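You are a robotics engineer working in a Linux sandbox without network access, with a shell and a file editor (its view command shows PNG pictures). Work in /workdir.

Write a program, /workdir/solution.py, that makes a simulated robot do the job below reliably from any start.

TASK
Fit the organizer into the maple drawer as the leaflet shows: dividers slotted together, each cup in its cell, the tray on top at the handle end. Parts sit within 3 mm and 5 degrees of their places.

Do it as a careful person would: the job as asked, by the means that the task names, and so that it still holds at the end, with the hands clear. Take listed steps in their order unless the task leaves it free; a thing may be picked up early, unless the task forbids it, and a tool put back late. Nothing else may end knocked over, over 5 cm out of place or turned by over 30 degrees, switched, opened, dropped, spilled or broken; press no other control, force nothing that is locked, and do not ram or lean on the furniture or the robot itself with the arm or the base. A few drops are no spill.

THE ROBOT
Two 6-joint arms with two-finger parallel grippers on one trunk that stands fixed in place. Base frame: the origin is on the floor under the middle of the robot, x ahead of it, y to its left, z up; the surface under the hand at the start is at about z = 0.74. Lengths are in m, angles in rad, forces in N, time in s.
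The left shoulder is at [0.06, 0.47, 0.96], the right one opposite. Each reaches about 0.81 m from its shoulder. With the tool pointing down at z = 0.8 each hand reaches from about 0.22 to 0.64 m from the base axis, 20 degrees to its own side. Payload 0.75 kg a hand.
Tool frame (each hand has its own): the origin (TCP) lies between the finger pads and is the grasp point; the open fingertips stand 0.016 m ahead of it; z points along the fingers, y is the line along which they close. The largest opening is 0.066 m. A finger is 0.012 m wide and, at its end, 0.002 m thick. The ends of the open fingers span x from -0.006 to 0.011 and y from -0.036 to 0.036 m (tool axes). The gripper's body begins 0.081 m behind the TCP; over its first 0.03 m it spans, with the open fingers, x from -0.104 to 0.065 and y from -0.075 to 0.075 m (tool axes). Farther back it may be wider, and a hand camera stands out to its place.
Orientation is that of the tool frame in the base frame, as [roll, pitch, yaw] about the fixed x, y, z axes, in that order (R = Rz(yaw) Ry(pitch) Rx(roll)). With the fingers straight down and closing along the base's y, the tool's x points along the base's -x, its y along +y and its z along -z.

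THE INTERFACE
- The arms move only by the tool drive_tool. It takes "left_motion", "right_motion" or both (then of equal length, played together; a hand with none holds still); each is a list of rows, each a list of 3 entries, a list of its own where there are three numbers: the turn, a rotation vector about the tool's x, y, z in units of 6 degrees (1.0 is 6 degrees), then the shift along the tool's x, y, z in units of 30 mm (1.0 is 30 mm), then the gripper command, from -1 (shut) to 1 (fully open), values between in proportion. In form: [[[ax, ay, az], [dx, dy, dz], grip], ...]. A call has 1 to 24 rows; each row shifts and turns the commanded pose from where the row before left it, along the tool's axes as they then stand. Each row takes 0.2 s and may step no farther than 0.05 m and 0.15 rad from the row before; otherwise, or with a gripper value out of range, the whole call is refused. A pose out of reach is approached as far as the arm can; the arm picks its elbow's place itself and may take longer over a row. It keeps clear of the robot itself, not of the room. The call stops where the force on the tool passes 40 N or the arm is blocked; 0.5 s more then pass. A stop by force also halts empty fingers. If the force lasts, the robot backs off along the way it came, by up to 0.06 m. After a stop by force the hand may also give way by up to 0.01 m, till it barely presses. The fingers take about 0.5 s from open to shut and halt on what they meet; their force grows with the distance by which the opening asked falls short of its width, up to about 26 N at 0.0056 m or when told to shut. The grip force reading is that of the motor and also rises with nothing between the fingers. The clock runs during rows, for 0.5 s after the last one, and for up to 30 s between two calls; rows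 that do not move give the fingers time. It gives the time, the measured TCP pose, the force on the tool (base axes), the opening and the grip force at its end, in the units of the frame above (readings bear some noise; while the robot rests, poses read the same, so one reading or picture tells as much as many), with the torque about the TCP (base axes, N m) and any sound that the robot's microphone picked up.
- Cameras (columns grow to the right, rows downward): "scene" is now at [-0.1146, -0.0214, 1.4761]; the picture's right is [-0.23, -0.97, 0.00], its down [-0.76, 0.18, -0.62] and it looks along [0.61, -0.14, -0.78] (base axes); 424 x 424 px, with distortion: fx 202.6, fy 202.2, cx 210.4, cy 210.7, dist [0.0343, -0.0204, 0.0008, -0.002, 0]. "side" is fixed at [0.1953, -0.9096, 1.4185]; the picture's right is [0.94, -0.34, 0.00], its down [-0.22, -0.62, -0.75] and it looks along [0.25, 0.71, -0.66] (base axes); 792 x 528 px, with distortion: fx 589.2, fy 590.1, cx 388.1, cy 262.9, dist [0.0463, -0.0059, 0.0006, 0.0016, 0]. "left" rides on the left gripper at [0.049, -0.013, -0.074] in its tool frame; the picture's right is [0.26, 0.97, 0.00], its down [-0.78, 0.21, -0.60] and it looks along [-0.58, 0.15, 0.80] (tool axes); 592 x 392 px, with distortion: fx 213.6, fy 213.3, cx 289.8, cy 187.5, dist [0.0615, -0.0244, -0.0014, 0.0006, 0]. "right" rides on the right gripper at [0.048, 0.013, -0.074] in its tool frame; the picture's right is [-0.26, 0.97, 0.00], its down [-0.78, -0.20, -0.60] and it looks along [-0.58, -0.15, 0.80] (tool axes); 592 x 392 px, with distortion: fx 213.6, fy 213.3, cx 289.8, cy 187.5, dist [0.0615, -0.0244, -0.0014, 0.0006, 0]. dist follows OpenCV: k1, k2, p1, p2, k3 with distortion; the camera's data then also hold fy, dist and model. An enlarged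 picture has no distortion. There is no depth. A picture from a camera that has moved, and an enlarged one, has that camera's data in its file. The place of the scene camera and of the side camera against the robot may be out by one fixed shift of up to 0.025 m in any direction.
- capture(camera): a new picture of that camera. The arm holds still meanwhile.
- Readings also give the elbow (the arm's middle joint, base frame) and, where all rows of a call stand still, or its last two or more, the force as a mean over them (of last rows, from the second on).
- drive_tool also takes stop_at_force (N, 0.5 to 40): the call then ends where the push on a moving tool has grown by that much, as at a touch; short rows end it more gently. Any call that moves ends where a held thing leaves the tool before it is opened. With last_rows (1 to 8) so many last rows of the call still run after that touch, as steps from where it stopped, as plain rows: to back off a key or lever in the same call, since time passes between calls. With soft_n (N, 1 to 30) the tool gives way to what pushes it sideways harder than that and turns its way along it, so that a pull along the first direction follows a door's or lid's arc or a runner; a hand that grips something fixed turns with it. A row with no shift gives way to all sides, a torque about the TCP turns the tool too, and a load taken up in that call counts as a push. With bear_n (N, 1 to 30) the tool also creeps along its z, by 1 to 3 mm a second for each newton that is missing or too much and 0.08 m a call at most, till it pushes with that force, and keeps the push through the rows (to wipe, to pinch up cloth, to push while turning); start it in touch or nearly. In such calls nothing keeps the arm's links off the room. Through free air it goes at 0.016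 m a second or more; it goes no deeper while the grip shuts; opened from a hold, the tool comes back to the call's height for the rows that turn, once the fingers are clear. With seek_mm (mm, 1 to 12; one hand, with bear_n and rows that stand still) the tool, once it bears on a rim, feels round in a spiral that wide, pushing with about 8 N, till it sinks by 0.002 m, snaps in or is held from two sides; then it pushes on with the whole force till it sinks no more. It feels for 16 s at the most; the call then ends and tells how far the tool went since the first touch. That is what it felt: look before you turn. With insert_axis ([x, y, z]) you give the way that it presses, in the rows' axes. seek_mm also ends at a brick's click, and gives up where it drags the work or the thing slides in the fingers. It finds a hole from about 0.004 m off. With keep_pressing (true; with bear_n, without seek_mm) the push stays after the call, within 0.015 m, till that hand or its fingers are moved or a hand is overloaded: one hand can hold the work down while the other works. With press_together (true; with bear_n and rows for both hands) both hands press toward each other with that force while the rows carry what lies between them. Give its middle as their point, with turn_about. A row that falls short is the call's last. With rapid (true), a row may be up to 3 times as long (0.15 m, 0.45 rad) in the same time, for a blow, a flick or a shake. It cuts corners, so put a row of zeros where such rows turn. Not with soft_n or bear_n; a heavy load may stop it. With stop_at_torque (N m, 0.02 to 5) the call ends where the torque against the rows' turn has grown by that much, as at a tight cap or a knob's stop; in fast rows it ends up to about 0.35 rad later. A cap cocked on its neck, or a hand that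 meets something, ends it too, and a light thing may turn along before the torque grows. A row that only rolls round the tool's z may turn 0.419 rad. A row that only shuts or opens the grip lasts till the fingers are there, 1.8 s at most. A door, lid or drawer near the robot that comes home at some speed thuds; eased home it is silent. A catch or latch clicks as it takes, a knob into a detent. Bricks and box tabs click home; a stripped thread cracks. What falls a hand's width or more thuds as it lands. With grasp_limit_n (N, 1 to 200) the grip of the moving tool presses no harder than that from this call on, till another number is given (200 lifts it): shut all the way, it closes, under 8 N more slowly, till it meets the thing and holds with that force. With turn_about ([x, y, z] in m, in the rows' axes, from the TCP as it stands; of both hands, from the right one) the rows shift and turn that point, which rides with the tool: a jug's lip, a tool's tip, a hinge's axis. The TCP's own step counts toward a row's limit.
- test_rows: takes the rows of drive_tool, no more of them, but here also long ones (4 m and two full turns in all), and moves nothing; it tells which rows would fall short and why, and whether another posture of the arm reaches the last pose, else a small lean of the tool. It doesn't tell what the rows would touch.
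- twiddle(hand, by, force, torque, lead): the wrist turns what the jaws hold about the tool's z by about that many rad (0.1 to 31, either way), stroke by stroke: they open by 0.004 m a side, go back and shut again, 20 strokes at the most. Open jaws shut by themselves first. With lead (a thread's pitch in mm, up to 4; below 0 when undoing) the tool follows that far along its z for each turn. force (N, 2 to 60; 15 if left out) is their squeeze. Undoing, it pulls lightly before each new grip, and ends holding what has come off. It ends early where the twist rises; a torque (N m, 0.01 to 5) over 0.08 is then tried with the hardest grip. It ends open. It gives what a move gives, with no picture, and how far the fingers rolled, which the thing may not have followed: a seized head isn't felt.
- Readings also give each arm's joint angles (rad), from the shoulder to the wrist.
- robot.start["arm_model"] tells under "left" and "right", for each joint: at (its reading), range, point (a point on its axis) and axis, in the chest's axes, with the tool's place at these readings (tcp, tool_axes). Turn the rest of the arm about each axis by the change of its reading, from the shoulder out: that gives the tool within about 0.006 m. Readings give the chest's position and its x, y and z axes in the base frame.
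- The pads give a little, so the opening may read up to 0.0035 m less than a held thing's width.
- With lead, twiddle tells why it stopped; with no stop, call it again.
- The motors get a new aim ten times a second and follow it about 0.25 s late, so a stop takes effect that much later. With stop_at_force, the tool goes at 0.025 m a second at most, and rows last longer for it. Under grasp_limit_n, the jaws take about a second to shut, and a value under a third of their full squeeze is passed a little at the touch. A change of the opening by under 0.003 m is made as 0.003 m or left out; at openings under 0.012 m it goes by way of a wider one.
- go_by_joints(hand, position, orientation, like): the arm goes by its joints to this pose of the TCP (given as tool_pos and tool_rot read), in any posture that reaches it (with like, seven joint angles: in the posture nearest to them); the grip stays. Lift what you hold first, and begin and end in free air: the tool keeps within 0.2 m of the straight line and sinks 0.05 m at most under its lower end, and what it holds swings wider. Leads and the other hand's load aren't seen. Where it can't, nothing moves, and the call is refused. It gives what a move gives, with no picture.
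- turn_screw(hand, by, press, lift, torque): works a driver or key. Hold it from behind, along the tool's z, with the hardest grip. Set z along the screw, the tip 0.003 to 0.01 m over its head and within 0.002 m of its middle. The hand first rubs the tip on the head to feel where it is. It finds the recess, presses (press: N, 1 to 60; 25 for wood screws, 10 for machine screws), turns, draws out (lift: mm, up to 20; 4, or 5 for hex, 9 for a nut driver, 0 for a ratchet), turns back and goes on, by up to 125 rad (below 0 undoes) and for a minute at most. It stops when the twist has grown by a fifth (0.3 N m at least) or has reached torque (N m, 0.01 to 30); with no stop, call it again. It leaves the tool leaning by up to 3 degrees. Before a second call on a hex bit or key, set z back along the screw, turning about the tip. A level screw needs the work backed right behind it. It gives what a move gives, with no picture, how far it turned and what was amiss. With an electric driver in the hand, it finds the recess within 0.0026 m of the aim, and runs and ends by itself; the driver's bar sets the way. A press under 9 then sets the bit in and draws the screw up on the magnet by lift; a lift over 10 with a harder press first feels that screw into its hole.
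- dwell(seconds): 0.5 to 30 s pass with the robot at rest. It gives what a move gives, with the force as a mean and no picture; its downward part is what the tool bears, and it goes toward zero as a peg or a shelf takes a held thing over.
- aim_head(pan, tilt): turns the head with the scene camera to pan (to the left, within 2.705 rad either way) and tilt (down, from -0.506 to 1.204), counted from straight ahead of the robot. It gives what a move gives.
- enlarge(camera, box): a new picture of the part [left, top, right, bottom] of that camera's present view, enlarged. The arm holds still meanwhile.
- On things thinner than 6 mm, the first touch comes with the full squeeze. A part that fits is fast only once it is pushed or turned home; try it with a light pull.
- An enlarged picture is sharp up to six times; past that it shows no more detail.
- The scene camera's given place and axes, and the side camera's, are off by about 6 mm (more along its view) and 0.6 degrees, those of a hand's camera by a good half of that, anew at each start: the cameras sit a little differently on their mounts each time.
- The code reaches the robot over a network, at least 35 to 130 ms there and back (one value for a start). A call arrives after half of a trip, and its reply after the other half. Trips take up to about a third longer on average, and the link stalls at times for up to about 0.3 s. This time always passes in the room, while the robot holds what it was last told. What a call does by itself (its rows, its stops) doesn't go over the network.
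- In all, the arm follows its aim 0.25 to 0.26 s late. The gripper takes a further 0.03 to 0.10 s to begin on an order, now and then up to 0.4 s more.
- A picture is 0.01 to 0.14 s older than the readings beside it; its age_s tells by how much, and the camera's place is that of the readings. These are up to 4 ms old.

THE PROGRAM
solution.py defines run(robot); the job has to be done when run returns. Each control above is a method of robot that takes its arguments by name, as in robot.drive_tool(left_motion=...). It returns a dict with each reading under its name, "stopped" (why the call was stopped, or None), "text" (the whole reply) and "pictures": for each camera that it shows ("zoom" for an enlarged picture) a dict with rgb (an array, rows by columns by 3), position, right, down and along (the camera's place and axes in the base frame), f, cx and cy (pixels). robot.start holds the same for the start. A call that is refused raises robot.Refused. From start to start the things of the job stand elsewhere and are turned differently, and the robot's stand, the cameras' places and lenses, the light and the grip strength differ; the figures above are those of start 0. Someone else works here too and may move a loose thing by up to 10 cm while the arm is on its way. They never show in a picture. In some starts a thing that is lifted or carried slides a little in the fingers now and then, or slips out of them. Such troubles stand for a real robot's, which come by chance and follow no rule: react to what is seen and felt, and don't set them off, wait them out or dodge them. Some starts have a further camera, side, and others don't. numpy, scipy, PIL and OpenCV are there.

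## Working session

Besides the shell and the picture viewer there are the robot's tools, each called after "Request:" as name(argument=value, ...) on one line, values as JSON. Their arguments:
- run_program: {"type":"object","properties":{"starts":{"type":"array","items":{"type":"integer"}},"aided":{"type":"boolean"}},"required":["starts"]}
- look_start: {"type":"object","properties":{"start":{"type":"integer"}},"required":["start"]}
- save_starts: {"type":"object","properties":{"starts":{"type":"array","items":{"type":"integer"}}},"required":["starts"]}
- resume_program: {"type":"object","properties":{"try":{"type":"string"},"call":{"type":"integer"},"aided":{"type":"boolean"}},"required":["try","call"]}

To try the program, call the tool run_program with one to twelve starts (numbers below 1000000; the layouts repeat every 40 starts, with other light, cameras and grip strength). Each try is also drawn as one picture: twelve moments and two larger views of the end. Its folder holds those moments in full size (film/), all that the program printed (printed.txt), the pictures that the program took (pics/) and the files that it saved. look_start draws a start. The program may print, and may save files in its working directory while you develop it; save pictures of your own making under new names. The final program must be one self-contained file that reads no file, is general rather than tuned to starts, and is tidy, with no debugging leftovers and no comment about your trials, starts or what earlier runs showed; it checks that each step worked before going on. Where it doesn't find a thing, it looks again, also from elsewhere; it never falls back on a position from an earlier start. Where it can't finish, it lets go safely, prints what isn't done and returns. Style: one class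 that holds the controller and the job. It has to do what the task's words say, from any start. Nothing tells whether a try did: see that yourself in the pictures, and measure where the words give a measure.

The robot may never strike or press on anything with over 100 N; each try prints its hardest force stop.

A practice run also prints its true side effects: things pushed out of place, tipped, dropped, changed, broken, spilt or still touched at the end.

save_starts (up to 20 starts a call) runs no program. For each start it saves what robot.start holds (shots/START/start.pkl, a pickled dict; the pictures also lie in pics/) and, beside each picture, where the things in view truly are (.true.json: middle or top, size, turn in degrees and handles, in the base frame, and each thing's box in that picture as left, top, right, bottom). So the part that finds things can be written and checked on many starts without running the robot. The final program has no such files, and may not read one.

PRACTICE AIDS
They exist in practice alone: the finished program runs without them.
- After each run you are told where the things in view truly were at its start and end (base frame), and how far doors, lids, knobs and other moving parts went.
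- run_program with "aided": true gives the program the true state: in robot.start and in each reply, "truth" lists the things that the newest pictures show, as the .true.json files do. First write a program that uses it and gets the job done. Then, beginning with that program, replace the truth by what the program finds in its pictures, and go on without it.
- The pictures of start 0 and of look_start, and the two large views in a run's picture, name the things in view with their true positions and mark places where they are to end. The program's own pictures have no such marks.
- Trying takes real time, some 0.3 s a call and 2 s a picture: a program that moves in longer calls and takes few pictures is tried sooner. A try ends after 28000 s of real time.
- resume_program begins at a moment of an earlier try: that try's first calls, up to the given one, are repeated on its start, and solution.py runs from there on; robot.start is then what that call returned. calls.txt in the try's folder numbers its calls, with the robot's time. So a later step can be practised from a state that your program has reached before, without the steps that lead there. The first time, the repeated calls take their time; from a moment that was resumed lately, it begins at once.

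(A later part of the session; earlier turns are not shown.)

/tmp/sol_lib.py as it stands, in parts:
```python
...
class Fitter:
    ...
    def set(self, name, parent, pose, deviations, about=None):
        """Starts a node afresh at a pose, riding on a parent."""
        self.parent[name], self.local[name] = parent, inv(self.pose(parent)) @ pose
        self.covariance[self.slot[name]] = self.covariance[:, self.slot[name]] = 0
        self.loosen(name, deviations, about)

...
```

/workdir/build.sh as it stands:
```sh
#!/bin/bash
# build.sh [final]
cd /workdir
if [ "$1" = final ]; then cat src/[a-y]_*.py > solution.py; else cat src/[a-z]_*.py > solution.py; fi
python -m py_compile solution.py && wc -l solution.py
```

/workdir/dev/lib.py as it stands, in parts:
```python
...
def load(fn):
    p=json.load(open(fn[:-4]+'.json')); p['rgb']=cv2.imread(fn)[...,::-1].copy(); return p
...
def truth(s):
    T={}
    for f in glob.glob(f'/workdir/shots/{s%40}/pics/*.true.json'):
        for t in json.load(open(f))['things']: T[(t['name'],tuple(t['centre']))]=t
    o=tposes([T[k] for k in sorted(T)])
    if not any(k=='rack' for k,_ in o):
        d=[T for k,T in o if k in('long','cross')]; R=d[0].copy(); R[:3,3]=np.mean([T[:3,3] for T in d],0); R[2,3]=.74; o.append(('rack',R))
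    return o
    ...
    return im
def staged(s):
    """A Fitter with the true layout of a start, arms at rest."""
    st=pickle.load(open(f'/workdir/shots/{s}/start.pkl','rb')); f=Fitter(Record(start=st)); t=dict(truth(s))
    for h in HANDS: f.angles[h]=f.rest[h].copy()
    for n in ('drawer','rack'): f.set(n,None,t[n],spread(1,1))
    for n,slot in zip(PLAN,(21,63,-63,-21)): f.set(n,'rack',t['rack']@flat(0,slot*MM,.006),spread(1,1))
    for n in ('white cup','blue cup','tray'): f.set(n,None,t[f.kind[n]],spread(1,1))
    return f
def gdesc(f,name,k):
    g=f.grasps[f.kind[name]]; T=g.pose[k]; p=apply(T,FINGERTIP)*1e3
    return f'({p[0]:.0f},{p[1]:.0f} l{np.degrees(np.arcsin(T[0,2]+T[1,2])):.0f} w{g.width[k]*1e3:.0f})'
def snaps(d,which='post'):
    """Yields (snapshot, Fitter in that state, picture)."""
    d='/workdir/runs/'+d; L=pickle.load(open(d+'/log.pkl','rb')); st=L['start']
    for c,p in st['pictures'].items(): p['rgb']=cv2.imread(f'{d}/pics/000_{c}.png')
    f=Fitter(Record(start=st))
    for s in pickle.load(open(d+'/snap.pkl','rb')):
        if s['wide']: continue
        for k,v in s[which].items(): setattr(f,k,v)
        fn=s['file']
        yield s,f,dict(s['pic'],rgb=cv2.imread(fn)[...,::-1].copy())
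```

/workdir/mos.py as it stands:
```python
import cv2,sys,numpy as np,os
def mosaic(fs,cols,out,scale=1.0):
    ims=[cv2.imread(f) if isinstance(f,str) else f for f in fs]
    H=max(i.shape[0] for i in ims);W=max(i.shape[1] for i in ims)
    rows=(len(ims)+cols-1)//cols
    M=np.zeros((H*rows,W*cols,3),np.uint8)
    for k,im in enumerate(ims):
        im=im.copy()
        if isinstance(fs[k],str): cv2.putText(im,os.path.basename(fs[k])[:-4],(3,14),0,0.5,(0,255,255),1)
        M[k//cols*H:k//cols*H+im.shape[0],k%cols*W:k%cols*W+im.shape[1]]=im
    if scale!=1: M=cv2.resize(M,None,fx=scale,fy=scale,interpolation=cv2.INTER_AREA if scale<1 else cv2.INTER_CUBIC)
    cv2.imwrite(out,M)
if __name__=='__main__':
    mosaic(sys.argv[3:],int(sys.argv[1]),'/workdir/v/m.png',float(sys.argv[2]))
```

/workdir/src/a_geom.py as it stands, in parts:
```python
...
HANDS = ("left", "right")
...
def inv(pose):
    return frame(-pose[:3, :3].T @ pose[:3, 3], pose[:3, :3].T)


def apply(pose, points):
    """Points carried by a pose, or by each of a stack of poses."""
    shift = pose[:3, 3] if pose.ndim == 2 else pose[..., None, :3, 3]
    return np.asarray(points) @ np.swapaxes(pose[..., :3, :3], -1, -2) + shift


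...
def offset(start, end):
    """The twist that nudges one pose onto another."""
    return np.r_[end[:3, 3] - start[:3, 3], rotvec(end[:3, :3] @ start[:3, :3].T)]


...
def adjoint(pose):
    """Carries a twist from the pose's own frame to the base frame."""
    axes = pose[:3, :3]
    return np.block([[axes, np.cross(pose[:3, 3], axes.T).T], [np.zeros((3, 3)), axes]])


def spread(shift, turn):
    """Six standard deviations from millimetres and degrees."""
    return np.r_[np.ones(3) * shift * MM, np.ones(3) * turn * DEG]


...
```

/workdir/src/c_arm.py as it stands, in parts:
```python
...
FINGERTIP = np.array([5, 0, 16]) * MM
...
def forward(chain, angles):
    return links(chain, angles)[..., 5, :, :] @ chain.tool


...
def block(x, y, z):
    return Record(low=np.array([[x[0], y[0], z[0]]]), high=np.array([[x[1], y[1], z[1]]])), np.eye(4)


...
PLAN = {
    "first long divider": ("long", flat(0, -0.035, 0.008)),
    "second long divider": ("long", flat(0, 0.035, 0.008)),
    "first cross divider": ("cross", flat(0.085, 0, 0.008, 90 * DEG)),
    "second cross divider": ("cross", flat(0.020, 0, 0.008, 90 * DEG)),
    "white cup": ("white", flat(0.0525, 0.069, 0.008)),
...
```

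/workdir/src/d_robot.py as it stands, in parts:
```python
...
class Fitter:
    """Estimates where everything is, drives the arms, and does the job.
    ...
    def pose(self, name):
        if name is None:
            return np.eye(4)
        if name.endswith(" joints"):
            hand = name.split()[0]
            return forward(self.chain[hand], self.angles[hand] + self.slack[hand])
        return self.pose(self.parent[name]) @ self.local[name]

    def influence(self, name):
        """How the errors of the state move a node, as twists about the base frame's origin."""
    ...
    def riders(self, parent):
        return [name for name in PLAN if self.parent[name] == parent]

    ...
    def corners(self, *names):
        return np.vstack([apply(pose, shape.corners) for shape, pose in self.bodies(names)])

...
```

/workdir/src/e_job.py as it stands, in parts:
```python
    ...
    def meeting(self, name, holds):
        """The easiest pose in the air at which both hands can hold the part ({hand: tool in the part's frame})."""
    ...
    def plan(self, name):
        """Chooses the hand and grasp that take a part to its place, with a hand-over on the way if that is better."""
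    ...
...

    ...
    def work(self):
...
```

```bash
            goal = self.pose(name) @ grasp.pose @ frame((0, 0, -back))
            if np.linalg.norm(offset(self.pose(hand), goal) / spread(45 + 1000 * back, 25)) > 1:
                raise RuntimeError("it has been moved")
            self.steer(hand, goal, apply(self.pose(hand), FINGERTIP[None]), tolerance, 3)
        self.jaws(hand, 0.0)
        if self.width[hand] < EMPTY or abs(self.width[hand] - grasp.width) > 4 * MM:
            self.jaws(hand, grasp.opening)
            raise RuntimeError("the fingers didn't close on it")
        # The fingers bring the part to their middle and square it up.
        seen = offset(np.eye(4), inv(self.pose(hand)) @ self.pose(name) @ grasp.pose) * [1, 0, 1, 0, 1, 0]
        pose = self.pose(hand) @ nudge(np.eye(4), seen) @ inv(grasp.pose)
        self.set(name, hand, pose, spread([1, 0.4, 1], [1, 1.5, 0.7]), self.pose(hand) @ frame(FINGERTIP))
        self.grip[hand] = grasp

    def hand_over(self, name, plan):
        giver = plan.hand
        self.travel(giver, self.joints(giver, plan.meeting @ inv(self.local[name])))
        self.watch(name)
        self.grasp(name, PARTNER[giver], plan.second)
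        self.jaws(giver, self.grip[giver].opening)
        self.retire(giver)

    def watch(self, name, *others):
        """Measures how a part lies in the hand, with the cameras that see it from outside."""
        self.loosen("drawer", spread([0.2, 0.2, 0], [0, 0, 0.05]))
        pictures = self.close_ups(("scene", PARTNER[self.parent[name]]), self.corners(name, *others))
        shares = self.weigh(pictures, [name, *others], self.slips(name))
        for other in others:
            if max(shares[other]) < FOUND:
                self.forget(other)
                raise RuntimeError(f"the {other} isn't where it was")
        if max(shares[name]) < CONFIRMED:
            raise RuntimeError("it isn't seen in the hand")

    def foot(self, name):
        """The height in the drawer of the highest corner of a part's underside."""
        return apply(inv(self.pose("drawer")), self.corners(name)[::2])[:, 2].max()

    def tool(self, name, place, height, twist=np.zeros(6)):
        """The tool's pose that has a held part over its place at this height, nudged by a twist in the drawer's axes."""
        return self.pose("drawer") @ nudge(lifted(place, height - place[2, 3]), twist) @ inv(self.local[name])

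    def enter(self, name, place, height):
        """Takes a part that just fits between two walls past their tops: one end first, and that against its wall."""
        hand, ends = self.parent[name], SHAPES[self.kind[name]].corners.max()
        lead = np.array([-1.0, 0, 0] if self.kind[name] == "long" else [0, 1.0, 0])
        pitch = np.cross(UP, lead) * 0.008 / ends
        self.steer(hand, self.tool(name, place, 0.088, np.r_[-0.005 * lead, pitch]), self.corners(name), (2, 3), 3)
        self.move(hand, self.tool(name, place, 0.069, np.r_[-0.005 * lead, pitch]))
        for level, shift, tilt in ((0.069, 0.003, 1), (height, 0.003, 0), (height, 0, 0)):
            self.move(hand, self.tool(name, place, level, np.r_[shift * lead, tilt * pitch]), 0.04, free=False)

    def put(self, name, place):
        """Lowers a held part into its place. Where it catches on the walls or the liner, it is raised and aimed anew."""
        hand, cup = self.parent[name], "cup" in name
        heights = [height for height in (CARRY, LINER_TOP + 0.009, LINER_TOP - 0.012) if height > place[2, 3]]
        self.travel(hand, self.joints(hand, self.tool(name, place, CARRY)))
        self.watch(name, "drawer")
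        stage, misses = 0, 0
        while stage < len(heights) - 1:
            aside = np.r_[place[:3, 1], 0, 0, 0] * (0, 0, 1.5 * MM, -1.5 * MM)[misses]
            if stage or cup:
                self.steer(hand, self.tool(name, place, heights[stage], aside), self.corners(name), (1.2 if cup else 0.9, 3), 6)
                self.move(hand, self.tool(name, place, heights[stage + 1], aside), 0.04, free=not stage)
            else:
                self.enter(name, place, heights[1])
            self.watch(name, "drawer")
            if self.foot(name) < heights[stage + 1] + 0.008:
                stage += 1
                continue
            misses += 1
            if misses > 3:
                raise RuntimeError("it keeps catching")
            self.move(hand, self.tool(name, place, heights[stage]), free=False)
            self.watch(name, "drawer")
        with suppress(RuntimeError):
            self.steer(hand, self.tool(name, place, heights[-1]), self.corners(name), (1.0, 2), 4)
            for push in (2 * MM, 4 * MM):
                self.move(hand, self.tool(name, place, place[2, 3] - push), 0.03, free=False)
                self.watch(name, "drawer")
                if np.linalg.norm(offset(self.pose("drawer") @ place, self.pose(name)) / spread(2, 3)) < 1:
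                    break
        if self.parent[name] == hand:
            self.let_go(name, "drawer")

    def let_go(self, name, parent):
        hand = self.parent[name]
        self.set(name, parent, self.pose(name), spread(1.5, 1.5))
        self.jaws(hand, self.grip[hand].opening)
        self.retire(hand)

    def press(self, name):
        """Presses a divider that sticks in its slots down at its higher end."""
        pose = self.pose(name)
        touches = make_touches(self.kind[name], np.sign(pose[2, 0]))
        costs = {hand: self.rate(name, hand, pose, touches) + touches.cost for hand in HANDS}
        hand = min(HANDS, key=lambda hand: costs[hand].min())
        if not np.isfinite(costs[hand].min()):
            raise RuntimeError("no way to press it down")
        goal, depth = pose @ touches.pose[costs[hand].argmin()], self.foot(name) - PLAN[name][1][2, 3]
        self.jaws(hand, 0.0)
        self.travel(hand, self.joints(hand, lifted(goal, 0.05)))
        self.steer(hand, lifted(goal, 0.008), apply(self.pose(hand), FINGERTIP[None]), (1, 3))
        self.move(hand, lifted(goal, -depth - 0.012), 0.02, free=False)
        self.move(hand, lifted(goal, 0.03))
        self.retire(hand)

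    def set_down(self, name):
        """Stands a held part on the nearest free spot of the table."""
        hand, shape = self.parent[name], SHAPES[self.kind[name]]
        self.lift(hand)
        places = [flat(x, y, TABLE_Z + 3 * MM, yaw * np.pi / 4) for x in (0.38, 0.46, 0.54) for y in np.arange(-0.6, 0.5, 0.05) for yaw in range(8)]
        for place in sorted(places, key=lambda place: np.linalg.norm(offset(self.pose(name), place) / spread(100, 60))):
            free = distance(apply(place, shape.points[::8]) + 0.03 * UP, self.obstacles(name)).min() > 0.02
            if free and self.rate(name, hand, place, self.holding(hand))[0] < 6:
                self.travel(hand, self.joints(hand, lifted(place, CARRY) @ inv(self.local[name])))
                self.move(hand, place @ inv(self.local[name]), 0.05, free=False)
                self.let_go(name, None)
                return

    # ------------------------------------------------------------ the job

    def nearest_place(self, name):
        """Of the poses in which a part looks right, the one that it is nearest to."""
        places = self.pose("drawer") @ alike(*PLAN[name])
        return min(places, key=lambda place: np.linalg.norm(offset(place, self.pose(name))[3:]))

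    def miss(self, name):
        return offset(self.nearest_place(name), self.pose(name))

    def seated(self, name):
        if self.parent[name] != "drawer":
            return False
        shift, turn = np.linalg.norm(self.miss(name).reshape(2, 3), axis=1)
        return shift < 2.6 * MM and turn < 4 * DEG and self.foot(name) < PLAN[name][1][2, 3] + 4 * MM

    def stuck(self, name):
        """Whether a divider is in its slots, but not down."""
        return (self.kind[name] in DIVIDERS and self.parent[name] == "drawer" and self.foot(name) < LINER_TOP - 3 * MM
                and np.linalg.norm(self.miss(name)[:2]) < 4 * MM and abs(self.miss(name)[5]) < 2 * DEG)

    def inspect(self, *names):
        """Measures with every camera how parts sit in the drawer."""
        pictures = self.close_ups(self.eyes, self.corners("drawer"))
        for name in names:
            place = self.nearest_place(name)
            play = spread([0.4, 0.4, 1.5], [1, 0.5, 0.15]) if self.kind[name] in DIVIDERS else spread([2.5, 2.5, 1], [1, 1, 2.5])
            guesses = [partial(self.set, name, "drawer", place, play), partial(self.loosen, name, play),
                       partial(self.set, name, "drawer", lifted(place, 0.015), play + spread([3, 3, 12], 4))]
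            shares = self.weigh(pictures, [name, "drawer"], guesses)
            for thing, least in (("drawer", FOUND), (name, CONFIRMED)):
                if max(shares[thing]) < least:
                    self.forget(thing)
                    raise RuntimeError(f"the {thing} isn't where it was")

    def install(self, name):
        """Takes a part from wherever it is to its place."""
        self.survey("drawer", name, self.parent[name])
        if self.parent[name] is None and np.linalg.norm(self.miss(name)[:2]) < 0.01:
            self.set(name, "drawer", self.pose(name), spread(1, 1))
        elif self.stuck(name):
            self.press(name)
        else:
            if self.parent[name] not in HANDS:
                self.confirm(name, ["scene"])
                plan = self.plan(name)
                self.grasp(name, plan.hand, plan.grasp)
            for _ in range(4):
                self.lift(self.parent[name])
                plan = self.plan(name)
                if plan.meeting is None:
                    self.put(name, plan.place)
                    break
                self.hand_over(name, plan)
        if self.parent[name] == "drawer":
            self.inspect(name)

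    def undone(self):
        return [name for name in PLAN if not self.seated(name)]

    def work(self):
        tries, checked = Counter(), False
        while not checked:
            name = "drawer" if len(self.eyes) < 3 else next(iter(self.undone()), "last look")
            tries[name] += 1
            if tries[name] > TRIES:
                break
            try:
                if name == "drawer":
                    self.prepare(tries[name] - 1)
                elif name in PLAN:
                    self.install(name)
                else:
                    self.survey("drawer")
                    self.inspect(*PLAN)
                    checked = not self.undone()
            except (RuntimeError, self.robot.Refused) as trouble:
                print(f"{name}: {trouble}")
                for hand in HANDS:
                    with suppress(RuntimeError):
                        if not self.riders(hand):
                            self.retire(hand)
        for hand in HANDS:
            with suppress(RuntimeError):
                for name in self.riders(hand):
                    self.set_down(name)
                self.retire(hand)
        print("Not done: " + ", ".join(self.undone()) if self.undone() else "Every part is in its place.")


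def run(robot):
    Fitter(robot).work()
E
python - <<'E'
p='/workdir/src/a_geom.py'; s=open(p).read()
s=s.replace('from copy import deepcopy\n','from collections import Counter\nfrom contextlib import suppress\nfrom copy import deepcopy\n')
s=s[:s.index('def level(pose):')]+s[s.index('def inv(pose):'):]
open(p,'w').write(s)
p='/workdir/src/b_vision.py'; s=open(p).read()
s=s.replace("CONFIRMED = 0.45  # the share of a thing's edges that a picture must show","# The shares of a thing's edges that a picture must show to be used, and to prove that the thing is there.\nCONFIRMED, FOUND = 0.45, 0.62")
open(p,'w').write(s)
p='/workdir/src/d_robot.py'; s=open(p).read()
s=s.replace("HAND_OVER_COST = 3.0\n","HAND_OVER_COST = 3.0\nTRIES = 8\n")
s=s.replace("shares, merit = {}, 0.0","shares, merit = {}, {}").replace("return shares, merit or {}","return shares, merit")
open(p,'w').write(s)
E
```

```text
(no output)
```

```bash
cd /workdir && cat > src/z_dev.py <<'E'


# ======================= development only
import pickle, time, traceback, sys, os
np.set_printoptions(suppress=True, linewidth=220, precision=2)
_LOG = open('dev.txt', 'w')
_STATE = Record(calls=0, truth=None, n=0, t=0, fits=[], moves=[], snaps=[], looks=[])
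def dlog(*a):
    print(f'[{_STATE.calls}]', *a, file=_LOG, flush=True)
def _bare(r): return {a: (b if a != 'pictures' else {c: {d: e for d, e in p.items() if d != 'rgb'} for c, p in b.items()}) for a, b in r.items()}
class _Rec:
    def __init__(s, robot):
        s._r = robot; s.start = robot.start; s.Refused = robot.Refused; s.log = []
    def __getattr__(s, name):
        def call(**k):
            r = getattr(s._r, name)(**k); _STATE.calls += 1
            if r.get('truth') and r.get('pictures'): _STATE.truth = r['truth']
            _STATE.t = r.get('time_s', _STATE.t); _STATE.reply = r
            for p in (r.get('pictures') or {}).values(): p['call'] = _STATE.calls
            s.log.append((name, k, _bare(r)))
            odd = [l for l in r.get('text', '').split('\n') if any(w in l for w in ('reach', 'short', 'sound', 'heard', 'thud'))]
            if r.get('stopped') or odd: dlog('REPLY', name, r.get('stopped'), '|', odd)
            return r
        return call
_KIND = {'maple drawer case': 'drawer', 'long divider': 'long', 'cross divider': 'cross', 'blue organizer cup': 'blue', 'white organizer cup': 'white', 'sliding top tray': 'tray', 'divider board': 'rack'}
def _wrap(name, after=None, before=None):
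    old = getattr(Fitter, name)
    def new(self, *a, **k):
        t0 = time.time(); pre = before(self, *a, **k) if before else None
        r = old(self, *a, **k)
        if after: after(self, r, time.time() - t0, pre, *a, **k)
        return r
    setattr(Fitter, name, new)
def _tw(t): return str(np.round(t / spread(1, 1), 1))
def _short(n): return ''.join(w[0] for w in n.split()) if ' ' in n else n
_fit = fit
def fit(view, *a, **k):
    r = _fit(view, *a, **k); _STATE.fits.append(r)
    return r
def _draw(v, r):
    scale = 1.5 if v.rgb.shape[1] < 700 else 1
    im = cv2.resize(v.rgb[..., ::-1], None, fx=scale, fy=scale, interpolation=cv2.INTER_CUBIC)
    m = cv2.resize(v.free.astype(np.uint8), None, fx=scale, fy=scale, interpolation=cv2.INTER_NEAREST)
    cv2.drawContours(im, cv2.findContours(m, cv2.RETR_LIST, cv2.CHAIN_APPROX_SIMPLE)[0], -1, (255, 128, 0), 1)
    if r is not None:
        for u, n, g in zip(r.edges.pixel, r.edges.normal, r.good):
            t = n[::-1] * [1, -1]; a = (u + .5 - 2 * t) * scale - .5; b = (u + .5 + 2 * t) * scale - .5
            cv2.line(im, tuple((a * 16).astype(int).tolist()), tuple((b * 16).astype(int).tolist()), (0, 255, 0) if g else (0, 0, 255), 1, cv2.LINE_AA, 4)
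    return im
def _true(self, n):
    if not _STATE.truth: return ''
    T = _STATE.truth['things'] if isinstance(_STATE.truth, dict) else _STATE.truth
    c = self.corners(n).mean(0) if n != 'drawer' else apply(self.pose(n), np.array([-.0275, 0, .05]))
    t = min((t for t in T if _KIND.get(t['name']) == self.kind[n]), key=lambda t: np.linalg.norm(c - t['centre']), default=None)
    return '' if t is None else f" vs truth {np.round((c - t['centre']) * 1e3).astype(int)} tilt {t.get('tilt')}"
def _rel(self, n):
    if n in PLAN and 'drawer' not in self.lost:
        t = offset(np.eye(4), inv(self.nearest_place(n)) @ self.pose(n))
        if np.abs(t[:2]).max() < .03:
            J = adjoint(inv(self.pose(n))) @ (self.influence(n) - self.influence('drawer'))
            return ' rel ' + _tw(t) + ' sd ' + str(np.round(np.sqrt(np.diag(J @ self.covariance @ J.T)) / spread(1, 1), 1))
    return ''
def _m0(self, *a, **k): _STATE.fits = []
def _m1(self, r, dt, pre, camera, view, names, *a, **k):
    f = _STATE.fits[-1] if _STATE.fits[-1] is not None and names[0] in r[1] else _STATE.fits[0]
    _STATE.looks.append((camera, view, f, r, self.local))
_wrap('measure', _m1, _m0)
def _snap(self): return deepcopy({k: vars(self)[k] for k in (*ESTIMATE, 'angles', 'width', 'lost', 'eyes', 'keep_out', 'grip', 'opening')})
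def _w0(self, pictures, names, *a, **k):
    _STATE.looks = []; return _snap(self)
def _w1(self, r, dt, pre, pictures, names, guesses, *a, **k):
    n = names[0]; L = _STATE.looks; m = max(len(pictures), 1); chosen = [l for l in L if l[4] is self.local]
    merits = [round(sum(l[3][1].get(x, 0) for l in L[i:i + m] for x in [n, *self.riders(n)])) for i in range(0, len(L), m)]
    if chosen:
        ims = [_draw(v, f) for _, v, f, _, _ in chosen]; H = max(i.shape[0] for i in ims)
        cv2.imwrite(f'fit{_STATE.calls:03d}.jpg', np.hstack([cv2.copyMakeBorder(i, 0, H - i.shape[0], 0, 0, 0) for i in ims]), [cv2.IMWRITE_JPEG_QUALITY, 80])
    dlog(f'  look {dt:.1f}s', ' | '.join(c + ' ' + ' '.join(f'{_short(x)}:{s:.2f}' for x, s in rr[0].items()) + f' n{None if f is None else f.count[0]}' for c, _, f, rr, _ in chosen),
         merits, 'inn', _tw(offset(np.eye(4), inv(pre['local'][n]) @ self.local[n])) if n not in self.lost else np.round(self.pose(n)[:3, 3], 3), _rel(self, n), _true(self, n))
    _STATE.snaps.append(dict(call=_STATE.calls, names=list(names), pre=pre, post=_snap(self), pictures={c: {d: e for d, e in p.items() if d != 'rgb'} for c, p in pictures.items()}))
_wrap('weigh', _w1, _w0)
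def _f1(self, r, dt, pre, hand, postures, *a, **k):
    c = self.chain[hand]; e = offset(forward(c, postures[-1]), forward(c, self.angles[hand]))
    dlog(f'    mv {hand[0]} n{len(postures)} d{np.linalg.norm(forward(c, postures[-1])[:3, 3] - forward(c, pre)[:3, 3]) * 1e3:.1f} err', np.round(e[:3] * 1e3, 1), 'q', np.round((self.angles[hand] - postures[-1]) * 1e3).astype(int), 'w', self.width[hand])
    _STATE.moves.append((hand, pre, postures[-1], self.angles[hand], len(postures), _STATE.calls, _STATE.t))
_wrap('follow', _f1, lambda self, hand, *a, **k: self.angles[hand].copy())
def _g(g):
    T = g.pose
    return f'tip {np.round(apply(T, FINGERTIP) * 1e3)} z {np.round(T[:3, 2], 2)} w {getattr(g, "width", 0) * 1e3:.0f}'
_wrap('plan', lambda self, r, dt, pre, name: dlog(f'PLAN {name} {dt:.1f}s cost {r.cost:.1f}', r.hand, _g(r.grasp), f'z {r.place[2, 3]:.3f}' if r.meeting is None else f'> {_g(r.second)} at {np.round(r.meeting[:3, 3], 2)}'))
for _n in ('grasp', 'hand_over', 'put', 'calibrate', 'press', 'locate', 'install', 'inspect', 'set_down', 'forget', 'enter', 'let_go'):
    _wrap(_n, None, lambda self, *a, _n=_n, **k: dlog(_n.upper(), [x for x in a if isinstance(x, (str, bool))], f't={_STATE.t}'))
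_wrap('locate', None, lambda self, name, camera, picture, fallen: _STATE.snaps.append(dict(call=_STATE.calls, locate=(name, camera, fallen), pre=_snap(self), last=picture['call'])))
_wrap('calibrate', lambda self, r, dt, pre, hand: dlog('  slack', np.round(self.slack[hand] * 1e3), 'mount', _tw(offset(self.mount[hand], self.local[hand + ' camera'])), 'trim', np.round(self.trim[hand] * 1e3).tolist()))
_wrap('jaws', lambda self, r, dt, pre, hand, o: dlog('    jaws', hand, round(o, 3), self.width[hand]))
_wrap('travel', lambda self, r, dt, pre, hand, goal: dlog(f'    travel {hand} {dt:.1f}s', np.round(goal, 2)))
_print = print
def print(*a, **k):
    _print(*a, **k)
    if 'file' not in k: dlog('PRINT', *a)
def run(robot):
    rec = _Rec(robot); t0 = time.time(); c0 = time.process_time()
    f = Fitter(rec)
    try: f.work()
    except Exception:
        dlog(traceback.format_exc()); _print(traceback.format_exc()[-600:])
    finally:
        print('real', round(time.time() - t0), 'cpu', round(time.process_time() - c0), 'calls', _STATE.calls, 'sim', _STATE.t)
        pickle.dump(dict(log=rec.log, moves=_STATE.moves, snaps=_STATE.snaps, start=_bare(robot.start)), open('log.pkl', 'wb'))
E
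python - <<'E'
s=open('/workdir/dev/lib.py').read()
s=s[:s.index('def staged(s):')]+'''def staged(s):
    """A Fitter with the true layout of a start, arms at rest."""
    st=pickle.load(open(f'/workdir/shots/{s}/start.pkl','rb')); f=Fitter(Record(start=st)); t=dict(truth(s))
    for h in HANDS: f.angles[h]=f.rest[h].copy()
    for n in ('drawer','rack','white cup','blue cup','tray'): f.set(n,None,t[f.kind[n]],spread(1,1))
    f.lost=set(); behind=f.corners('drawer')
    f.keep_out[2:] = [block((behind[:, 0].max() + 0.07, 2), behind[:, 1].mean() + np.array([-0.3, 0.3]), (0, 1.02))]
    return f
def gdesc(g):
    T=g.pose; p=apply(T,FINGERTIP)*1e3
    return f'({p[0]:.0f},{p[1]:.0f} l{np.degrees(np.arcsin(T[0,2]+T[1,2])):.0f} w{g.width*1e3:.0f})'
class Run:
    def __init__(s,d):
        s.d=d='/workdir/runs/'+d; s.L=L=pickle.load(open(d+'/log.pkl','rb')); st=L['start']
        for c,p in st['pictures'].items(): p['rgb']=cv2.imread(f'{d}/pics/000_{c}.png')
        s.f=Fitter(Record(start=st)); s.snaps=L['snaps']
        fs=sorted((f for f in glob.glob(d+'/pics/*.png') if not os.path.basename(f).startswith('000')),key=lambda f:int(os.path.basename(f).split('_')[0]))
        s.files=dict(zip([i+1 for i,l in enumerate(L['log']) if l[2].get('pictures')],fs))
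    def pic(s,n):
        p=next(iter(s.L['log'][n-1][2]['pictures'].values())); return dict(p,rgb=cv2.imread(s.files[n])[...,::-1].copy())
    def at(s,call,which='pre'):
        sn=[x for x in s.snaps if x['call']==call and 'names' in x][0]; vars(s.f).update(deepcopy(sn[which]))
        return s.f,{c:s.pic(p['call']) for c,p in sn['pictures'].items()},sn['names']
'''
open('/workdir/dev/lib.py','w').write(s)
E
cat > dev/t16.py <<'E'
from lib import *
for s in map(int,sys.argv[1:]):
    f=staged(s); t0=time.time(); out=[]
    for n in PLAN:
        try:
            p=f.plan(n); out.append(f'{p.cost:.1f}:'+p.hand[0]+gdesc(p.grasp)+('>'+gdesc(p.second) if p.meeting is not None else '^' if p.place[2,3]>PLAN[n][1][2,3]+.01 else ''))
        except RuntimeError: out.append('NONE')
        f.set(n,'drawer',f.pose('drawer')@PLAN[n][1],spread(1,1))
    print(s,f'{time.time()-t0:.0f}s',' '.join(out),flush=True)
E
./build.sh && cd dev && (OMP_NUM_THREADS=1 python t16.py 14 4 31 > /tmp/a.txt 2>&1 & OMP_NUM_THREADS=1 python t16.py 11 38 0; wait; cat /tmp/a.txt)
```

```text
1537 solution.py
11 19s 4.6:l(-50,0 l20 w6)>(30,0 l-20 w6) 6.1:l(-10,0 l20 w6)>(50,0 l-35 w6) 4.2:l(-50,0 l20 w6)>(50,0 l-15 w6) 4.2:l(-50,0 l20 w6)>(50,0 l-15 w6) 3.3:r(-26,0 l-25 w3) 2.2:r(0,0 l15 w55) 2.4:r(-26,60 l-25 w4)
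38 20s 4.6:l(-40,0 l25 w6)>(30,0 l-25 w6) 8.6:l(-10,0 l20 w6)>(100,0 l-25 w6) 4.2:l(-50,0 l20 w6)>(50,0 l-15 w6) 4.3:l(-50,0 l20 w6)>(50,0 l-15 w6) 3.7:r(0,26 l-30 w3) 1.7:r(-26,8 l-5 w3) 5.8:r(0,-40 l20 w56)>(-26,60 l-35 w4)
0 24s 5.4:l(-90,0 l30 w6)>(10,0 l-5 w6) 2.5:l(40,0 l-30 w6) 4.4:l(-90,0 l30 w6)>(0,0 l-10 w6) 4.4:l(-90,0 l30 w6)>(0,0 l-5 w6) 1.0:r(0,0 l0 w55) 1.7:r(-8,-26 l5 w3) 0.1:r(0,0 l0 w56)
14 14s 1.8:l(-50,0 l20 w6) 0.3:l(-10,0 l15 w6) 44.8:l(-50,0 l30 w6)>(20,0 l-10 w6) 1.1:l(-50,0 l20 w6) NONE 10.3:r(8,26 l40 w3)^ 1.1:r(-26,20 l-20 w4)
4 16s 0.3:l(-10,0 l15 w6) 1.4:l(-10,0 l30 w6) 4.5:l(50,0 l-25 w6)>(-60,0 l0 w6) 2.3:l(50,0 l-25 w6) 1.4:r(0,0 l-5 w55) 1.0:r(0,0 l0 w55) 1.1:r(26,-20 l20 w4)
31 10s 0.5:l(10,0 l-20 w6) 2.8:l(50,0 l-30 w6) 0.2:l(0,0 l-10 w6) 0.8:l(-50,0 l15 w6) 1.0:r(0,0 l0 w55) 2.4:r(8,-26 l-15 w3) 1.4:r(-26,-40 l20 w4)
```

Request:
run_program(starts=[4,0,11,31], aided=true)

```text
start 4: the program ran to its end; ended at 660 s after 383 calls; force stops 0; side effects: none; picture: runs/013_start4/film.png
truly, at the start (base frame, m): maple drawer case middle [0.432, -0.019, 0.79], turned -90.0 degrees; long divider middle [0.414, 0.359, 0.766], turned 4.0 degrees; cross divider middle [0.42, 0.275, 0.766], turned 4.0 degrees; long divider middle [0.417, 0.317, 0.766], turned 4.0 degrees; cross divider middle [0.422, 0.233, 0.766], turned 4.0 degrees; blue organizer cup middle [0.529, -0.296, 0.776], turned 99.0 degrees; white organizer cup middle [0.319, -0.347, 0.776], turned 20.0 degrees; sliding top tray middle [0.477, -0.437, 0.757], turned 140.0 degrees; divider board middle [0.418, 0.296, 0.75], turned -86.0 degrees; cup board middle [0.414, -0.384, 0.743], turned -86.0 degrees
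truly, at the end (base frame, m): maple drawer case middle [0.431, -0.019, 0.79], turned -90.0 degrees; long divider middle [0.466, -0.047, 0.768], turned -90.0 degrees; cross divider middle [0.43, -0.067, 0.768], turned 0.0 degrees; long divider middle [0.395, -0.047, 0.768], turned -90.0 degrees; cross divider middle [0.431, -0.132, 0.768], turned -180.0 degrees; blue organizer cup middle [0.376, -0.292, 0.775], turned 0.0 degrees; white organizer cup middle [0.501, -0.099, 0.778], turned -90.0 degrees; sliding top tray middle [0.477, -0.437, 0.757], turned 140.0 degrees; divider board middle [0.418, 0.298, 0.75], turned -87.0 degrees; cup board middle [0.414, -0.384, 0.743], turned -86.0 degrees
white cup: the white cup isn't where it was
blue cup: it isn't seen in the hand
blue cup: it isn't seen in the hand
blue cup: it isn't seen in the hand
blue cup: it isn't seen in the hand
blue cup: it isn't seen in the hand
blue cup: it isn't seen in the hand
blue cup: it isn't seen in the hand
blue cup: it isn't seen in the hand
Not done: blue cup, tray
real 1133 cpu 137 calls 383 sim 660.2

start 0: the program ran to its end; ended at 122 s after 57 calls; force stops 0; side effects: none; picture: runs/013_start0/film.png
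truly, at the start (base frame, m): maple drawer case middle [0.449, -0.177, 0.79], turned 90.0 degrees; long divider middle [0.455, 0.249, 0.766], turned 19.0 degrees; cross divider middle [0.483, 0.17, 0.766], turned 19.0 degrees; long divider middle [0.469, 0.21, 0.766], turned 19.0 degrees; cross divider middle [0.496, 0.131, 0.766], turned 19.0 degrees; blue organizer cup middle [0.581, -0.431, 0.776], turned -43.0 degrees; white organizer cup middle [0.344, -0.465, 0.776], turned 14.0 degrees; sliding top tray middle [0.469, -0.547, 0.757], turned -86.0 degrees; divider board middle [0.476, 0.19, 0.75], turned -71.0 degrees; cup board middle [0.466, -0.5, 0.743], turned -86.0 degrees
truly, at the end (base frame, m): maple drawer case middle [0.449, -0.177, 0.79], turned 90.0 degrees; long divider middle [0.455, 0.249, 0.766], turned 19.0 degrees; cross divider middle [0.483, 0.17, 0.766], turned 19.0 degrees; long divider middle [0.469, 0.21, 0.766], turned 19.0 degrees; cross divider middle [0.496, 0.131, 0.766], turned 19.0 degrees; blue organizer cup middle [0.581, -0.431, 0.776], turned -43.0 degrees; white organizer cup middle [0.344, -0.465, 0.776], turned 14.0 degrees; sliding top tray middle [0.469, -0.547, 0.757], turned -86.0 degrees; cup board middle [0.466, -0.5, 0.743], turned -86.0 degrees; divider board middle [0.476, 0.19, 0.75], turned -71.0 degrees
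first long divider: the first long divider isn't where it was
first long divider: no way to carry it
first long divider: no way to carry it
first long divider: no way to carry it
first long divider: no way to carry it
first long divider: no way to carry it
first long divider: no way to carry it
first long divider: no way to carry it
Not done: first long divider, second long divider, first cross divider, second cross divider, white cup, blue cup, tray
real 227 cpu 59 calls 57 sim 75.3

start 11: the program ran to its end; ended at 773 s after 291 calls; force stops 0; side effects: none; picture: runs/013_start11/film.png
truly, at the start (base frame, m): maple drawer case middle [0.598, -0.096, 0.79], turned -94.0 degrees; long divider middle [0.526, 0.298, 0.766], turned -4.0 degrees; cross divider middle [0.521, 0.214, 0.766], turned -4.0 degrees; long divider middle [0.523, 0.256, 0.766], turned -4.0 degrees; cross divider middle [0.518, 0.172, 0.766], turned -4.0 degrees; blue organizer cup middle [0.672, -0.39, 0.776], turned -87.0 degrees; white organizer cup middle [0.4, -0.335, 0.773], turned -95.0 degrees; sliding top tray middle [0.62, -0.482, 0.757], turned 90.0 degrees; divider board middle [0.522, 0.235, 0.75], turned -94.0 degrees
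truly, at the end (base frame, m): maple drawer case middle [0.598, -0.096, 0.79], turned -94.0 degrees; long divider middle [0.526, 0.298, 0.766], turned -4.0 degrees; cross divider middle [0.521, 0.214, 0.766], turned -4.0 degrees; long divider middle [0.562, -0.121, 0.768], turned -94.0 degrees; cross divider middle [0.518, 0.172, 0.766], turned -4.0 degrees; blue organizer cup middle [0.672, -0.39, 0.776], turned -87.0 degrees; white organizer cup middle [0.4, -0.335, 0.773], turned -95.0 degrees; sliding top tray middle [0.62, -0.482, 0.757], turned 90.0 degrees; divider board middle [0.522, 0.235, 0.75], turned -94.0 degrees; cup board middle [0.573, -0.425, 0.743], turned -93.0 degrees
second long divider: the second long divider isn't where it was
second long divider: the second long divider isn't where it was
second long divider: the second long divider isn't where it was
second long divider: the second long divider isn't where it was
second long divider: the second long divider isn't where it was
second long divider: the second long divider isn't where it was
second long divider: the second long divider isn't where it was
second long divider: no way to carry it
Not done: second long divider, first cross divider, second cross divider, white cup, blue cup, tray
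real 1922 cpu 996 calls 291 sim 714.4

start 31: the program ran to its end; ended at 858 s after 475 calls; force stops 0; side effects: none; picture: runs/013_start31/film.png
truly, at the start (base frame, m): maple drawer case middle [0.495, -0.038, 0.79], turned 177.0 degrees; long divider middle [0.464, 0.386, 0.766], turned 19.0 degrees; cross divider middle [0.491, 0.307, 0.766], turned 19.0 degrees; long divider middle [0.478, 0.346, 0.766], turned 19.0 degrees; cross divider middle [0.505, 0.267, 0.766], turned 19.0 degrees; blue organizer cup middle [0.658, -0.336, 0.776], turned -173.0 degrees; white organizer cup middle [0.446, -0.285, 0.776], turned 3.0 degrees; sliding top tray middle [0.514, -0.395, 0.757], turned -104.0 degrees; cup board middle [0.525, -0.349, 0.743], turned -104.0 degrees
truly, at the end (base frame, m): maple drawer case middle [0.494, -0.041, 0.79], turned 177.0 degrees; long divider middle [0.464, -0.074, 0.768], turned 177.0 degrees; cross divider middle [0.446, -0.038, 0.768], turned -93.0 degrees; long divider middle [0.468, -0.004, 0.768], turned 177.0 degrees; cross divider middle [0.381, -0.035, 0.768], turned 87.0 degrees; blue organizer cup middle [0.417, 0.032, 0.778], turned -93.0 degrees; white organizer cup middle [0.409, -0.107, 0.778], turned -3.0 degrees; sliding top tray middle [0.514, -0.395, 0.757], turned -104.0 degrees; divider board middle [0.485, 0.326, 0.75], turned -71.0 degrees; cup board middle [0.525, -0.349, 0.743], turned -104.0 degrees
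second long divider: the second long divider isn't where it was
second long divider: the second long divider isn't where it was
tray: the tray isn't where it was
tray: the tray isn't where it was
tray: the tray isn't where it was
tray: the tray isn't where it was
tray: the tray isn't where it was
tray: the tray isn't where it was
tray: the tray isn't where it was
tray: the tray isn't where it was
Not done: tray
real 1433 cpu 216 calls 475 sim 858.1
```

```bash
cd /workdir && ls && wc -l src/*.py && cat build.sh && ls runs | tail -20
```

```text
__pycache__
base.py
build.sh
dev
e1.py
e2.py
e3.py
e4.py
e5.py
mk.sh
mos.py
pics
reach.py
rect.py
runs
shots
solution.py
src
src_old3
start0
summ.py
v
  184 src/a_geom.py
  205 src/b_vision.py
   60 src/b_wsearch.py
  207 src/c_arm.py
  363 src/d_robot.py
  410 src/e_job.py
  108 src/z_dev.py
 1537 total
#!/bin/bash
# build.sh [final]
cd /workdir
if [ "$1" = final ]; then cat src/[a-y]_*.py > solution.py; else cat src/[a-z]_*.py > solution.py; fi
python -m py_compile solution.py && wc -l solution.py
005_start0
006_start10
006_start11
007_start10
008_start0
008_start16
010_start0
010_start13
010_start14
010_start19
010_start2
010_start28
010_start37
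010_start4
011_start4
012_start4
013_start0
013_start11
013_start31
013_start4
```

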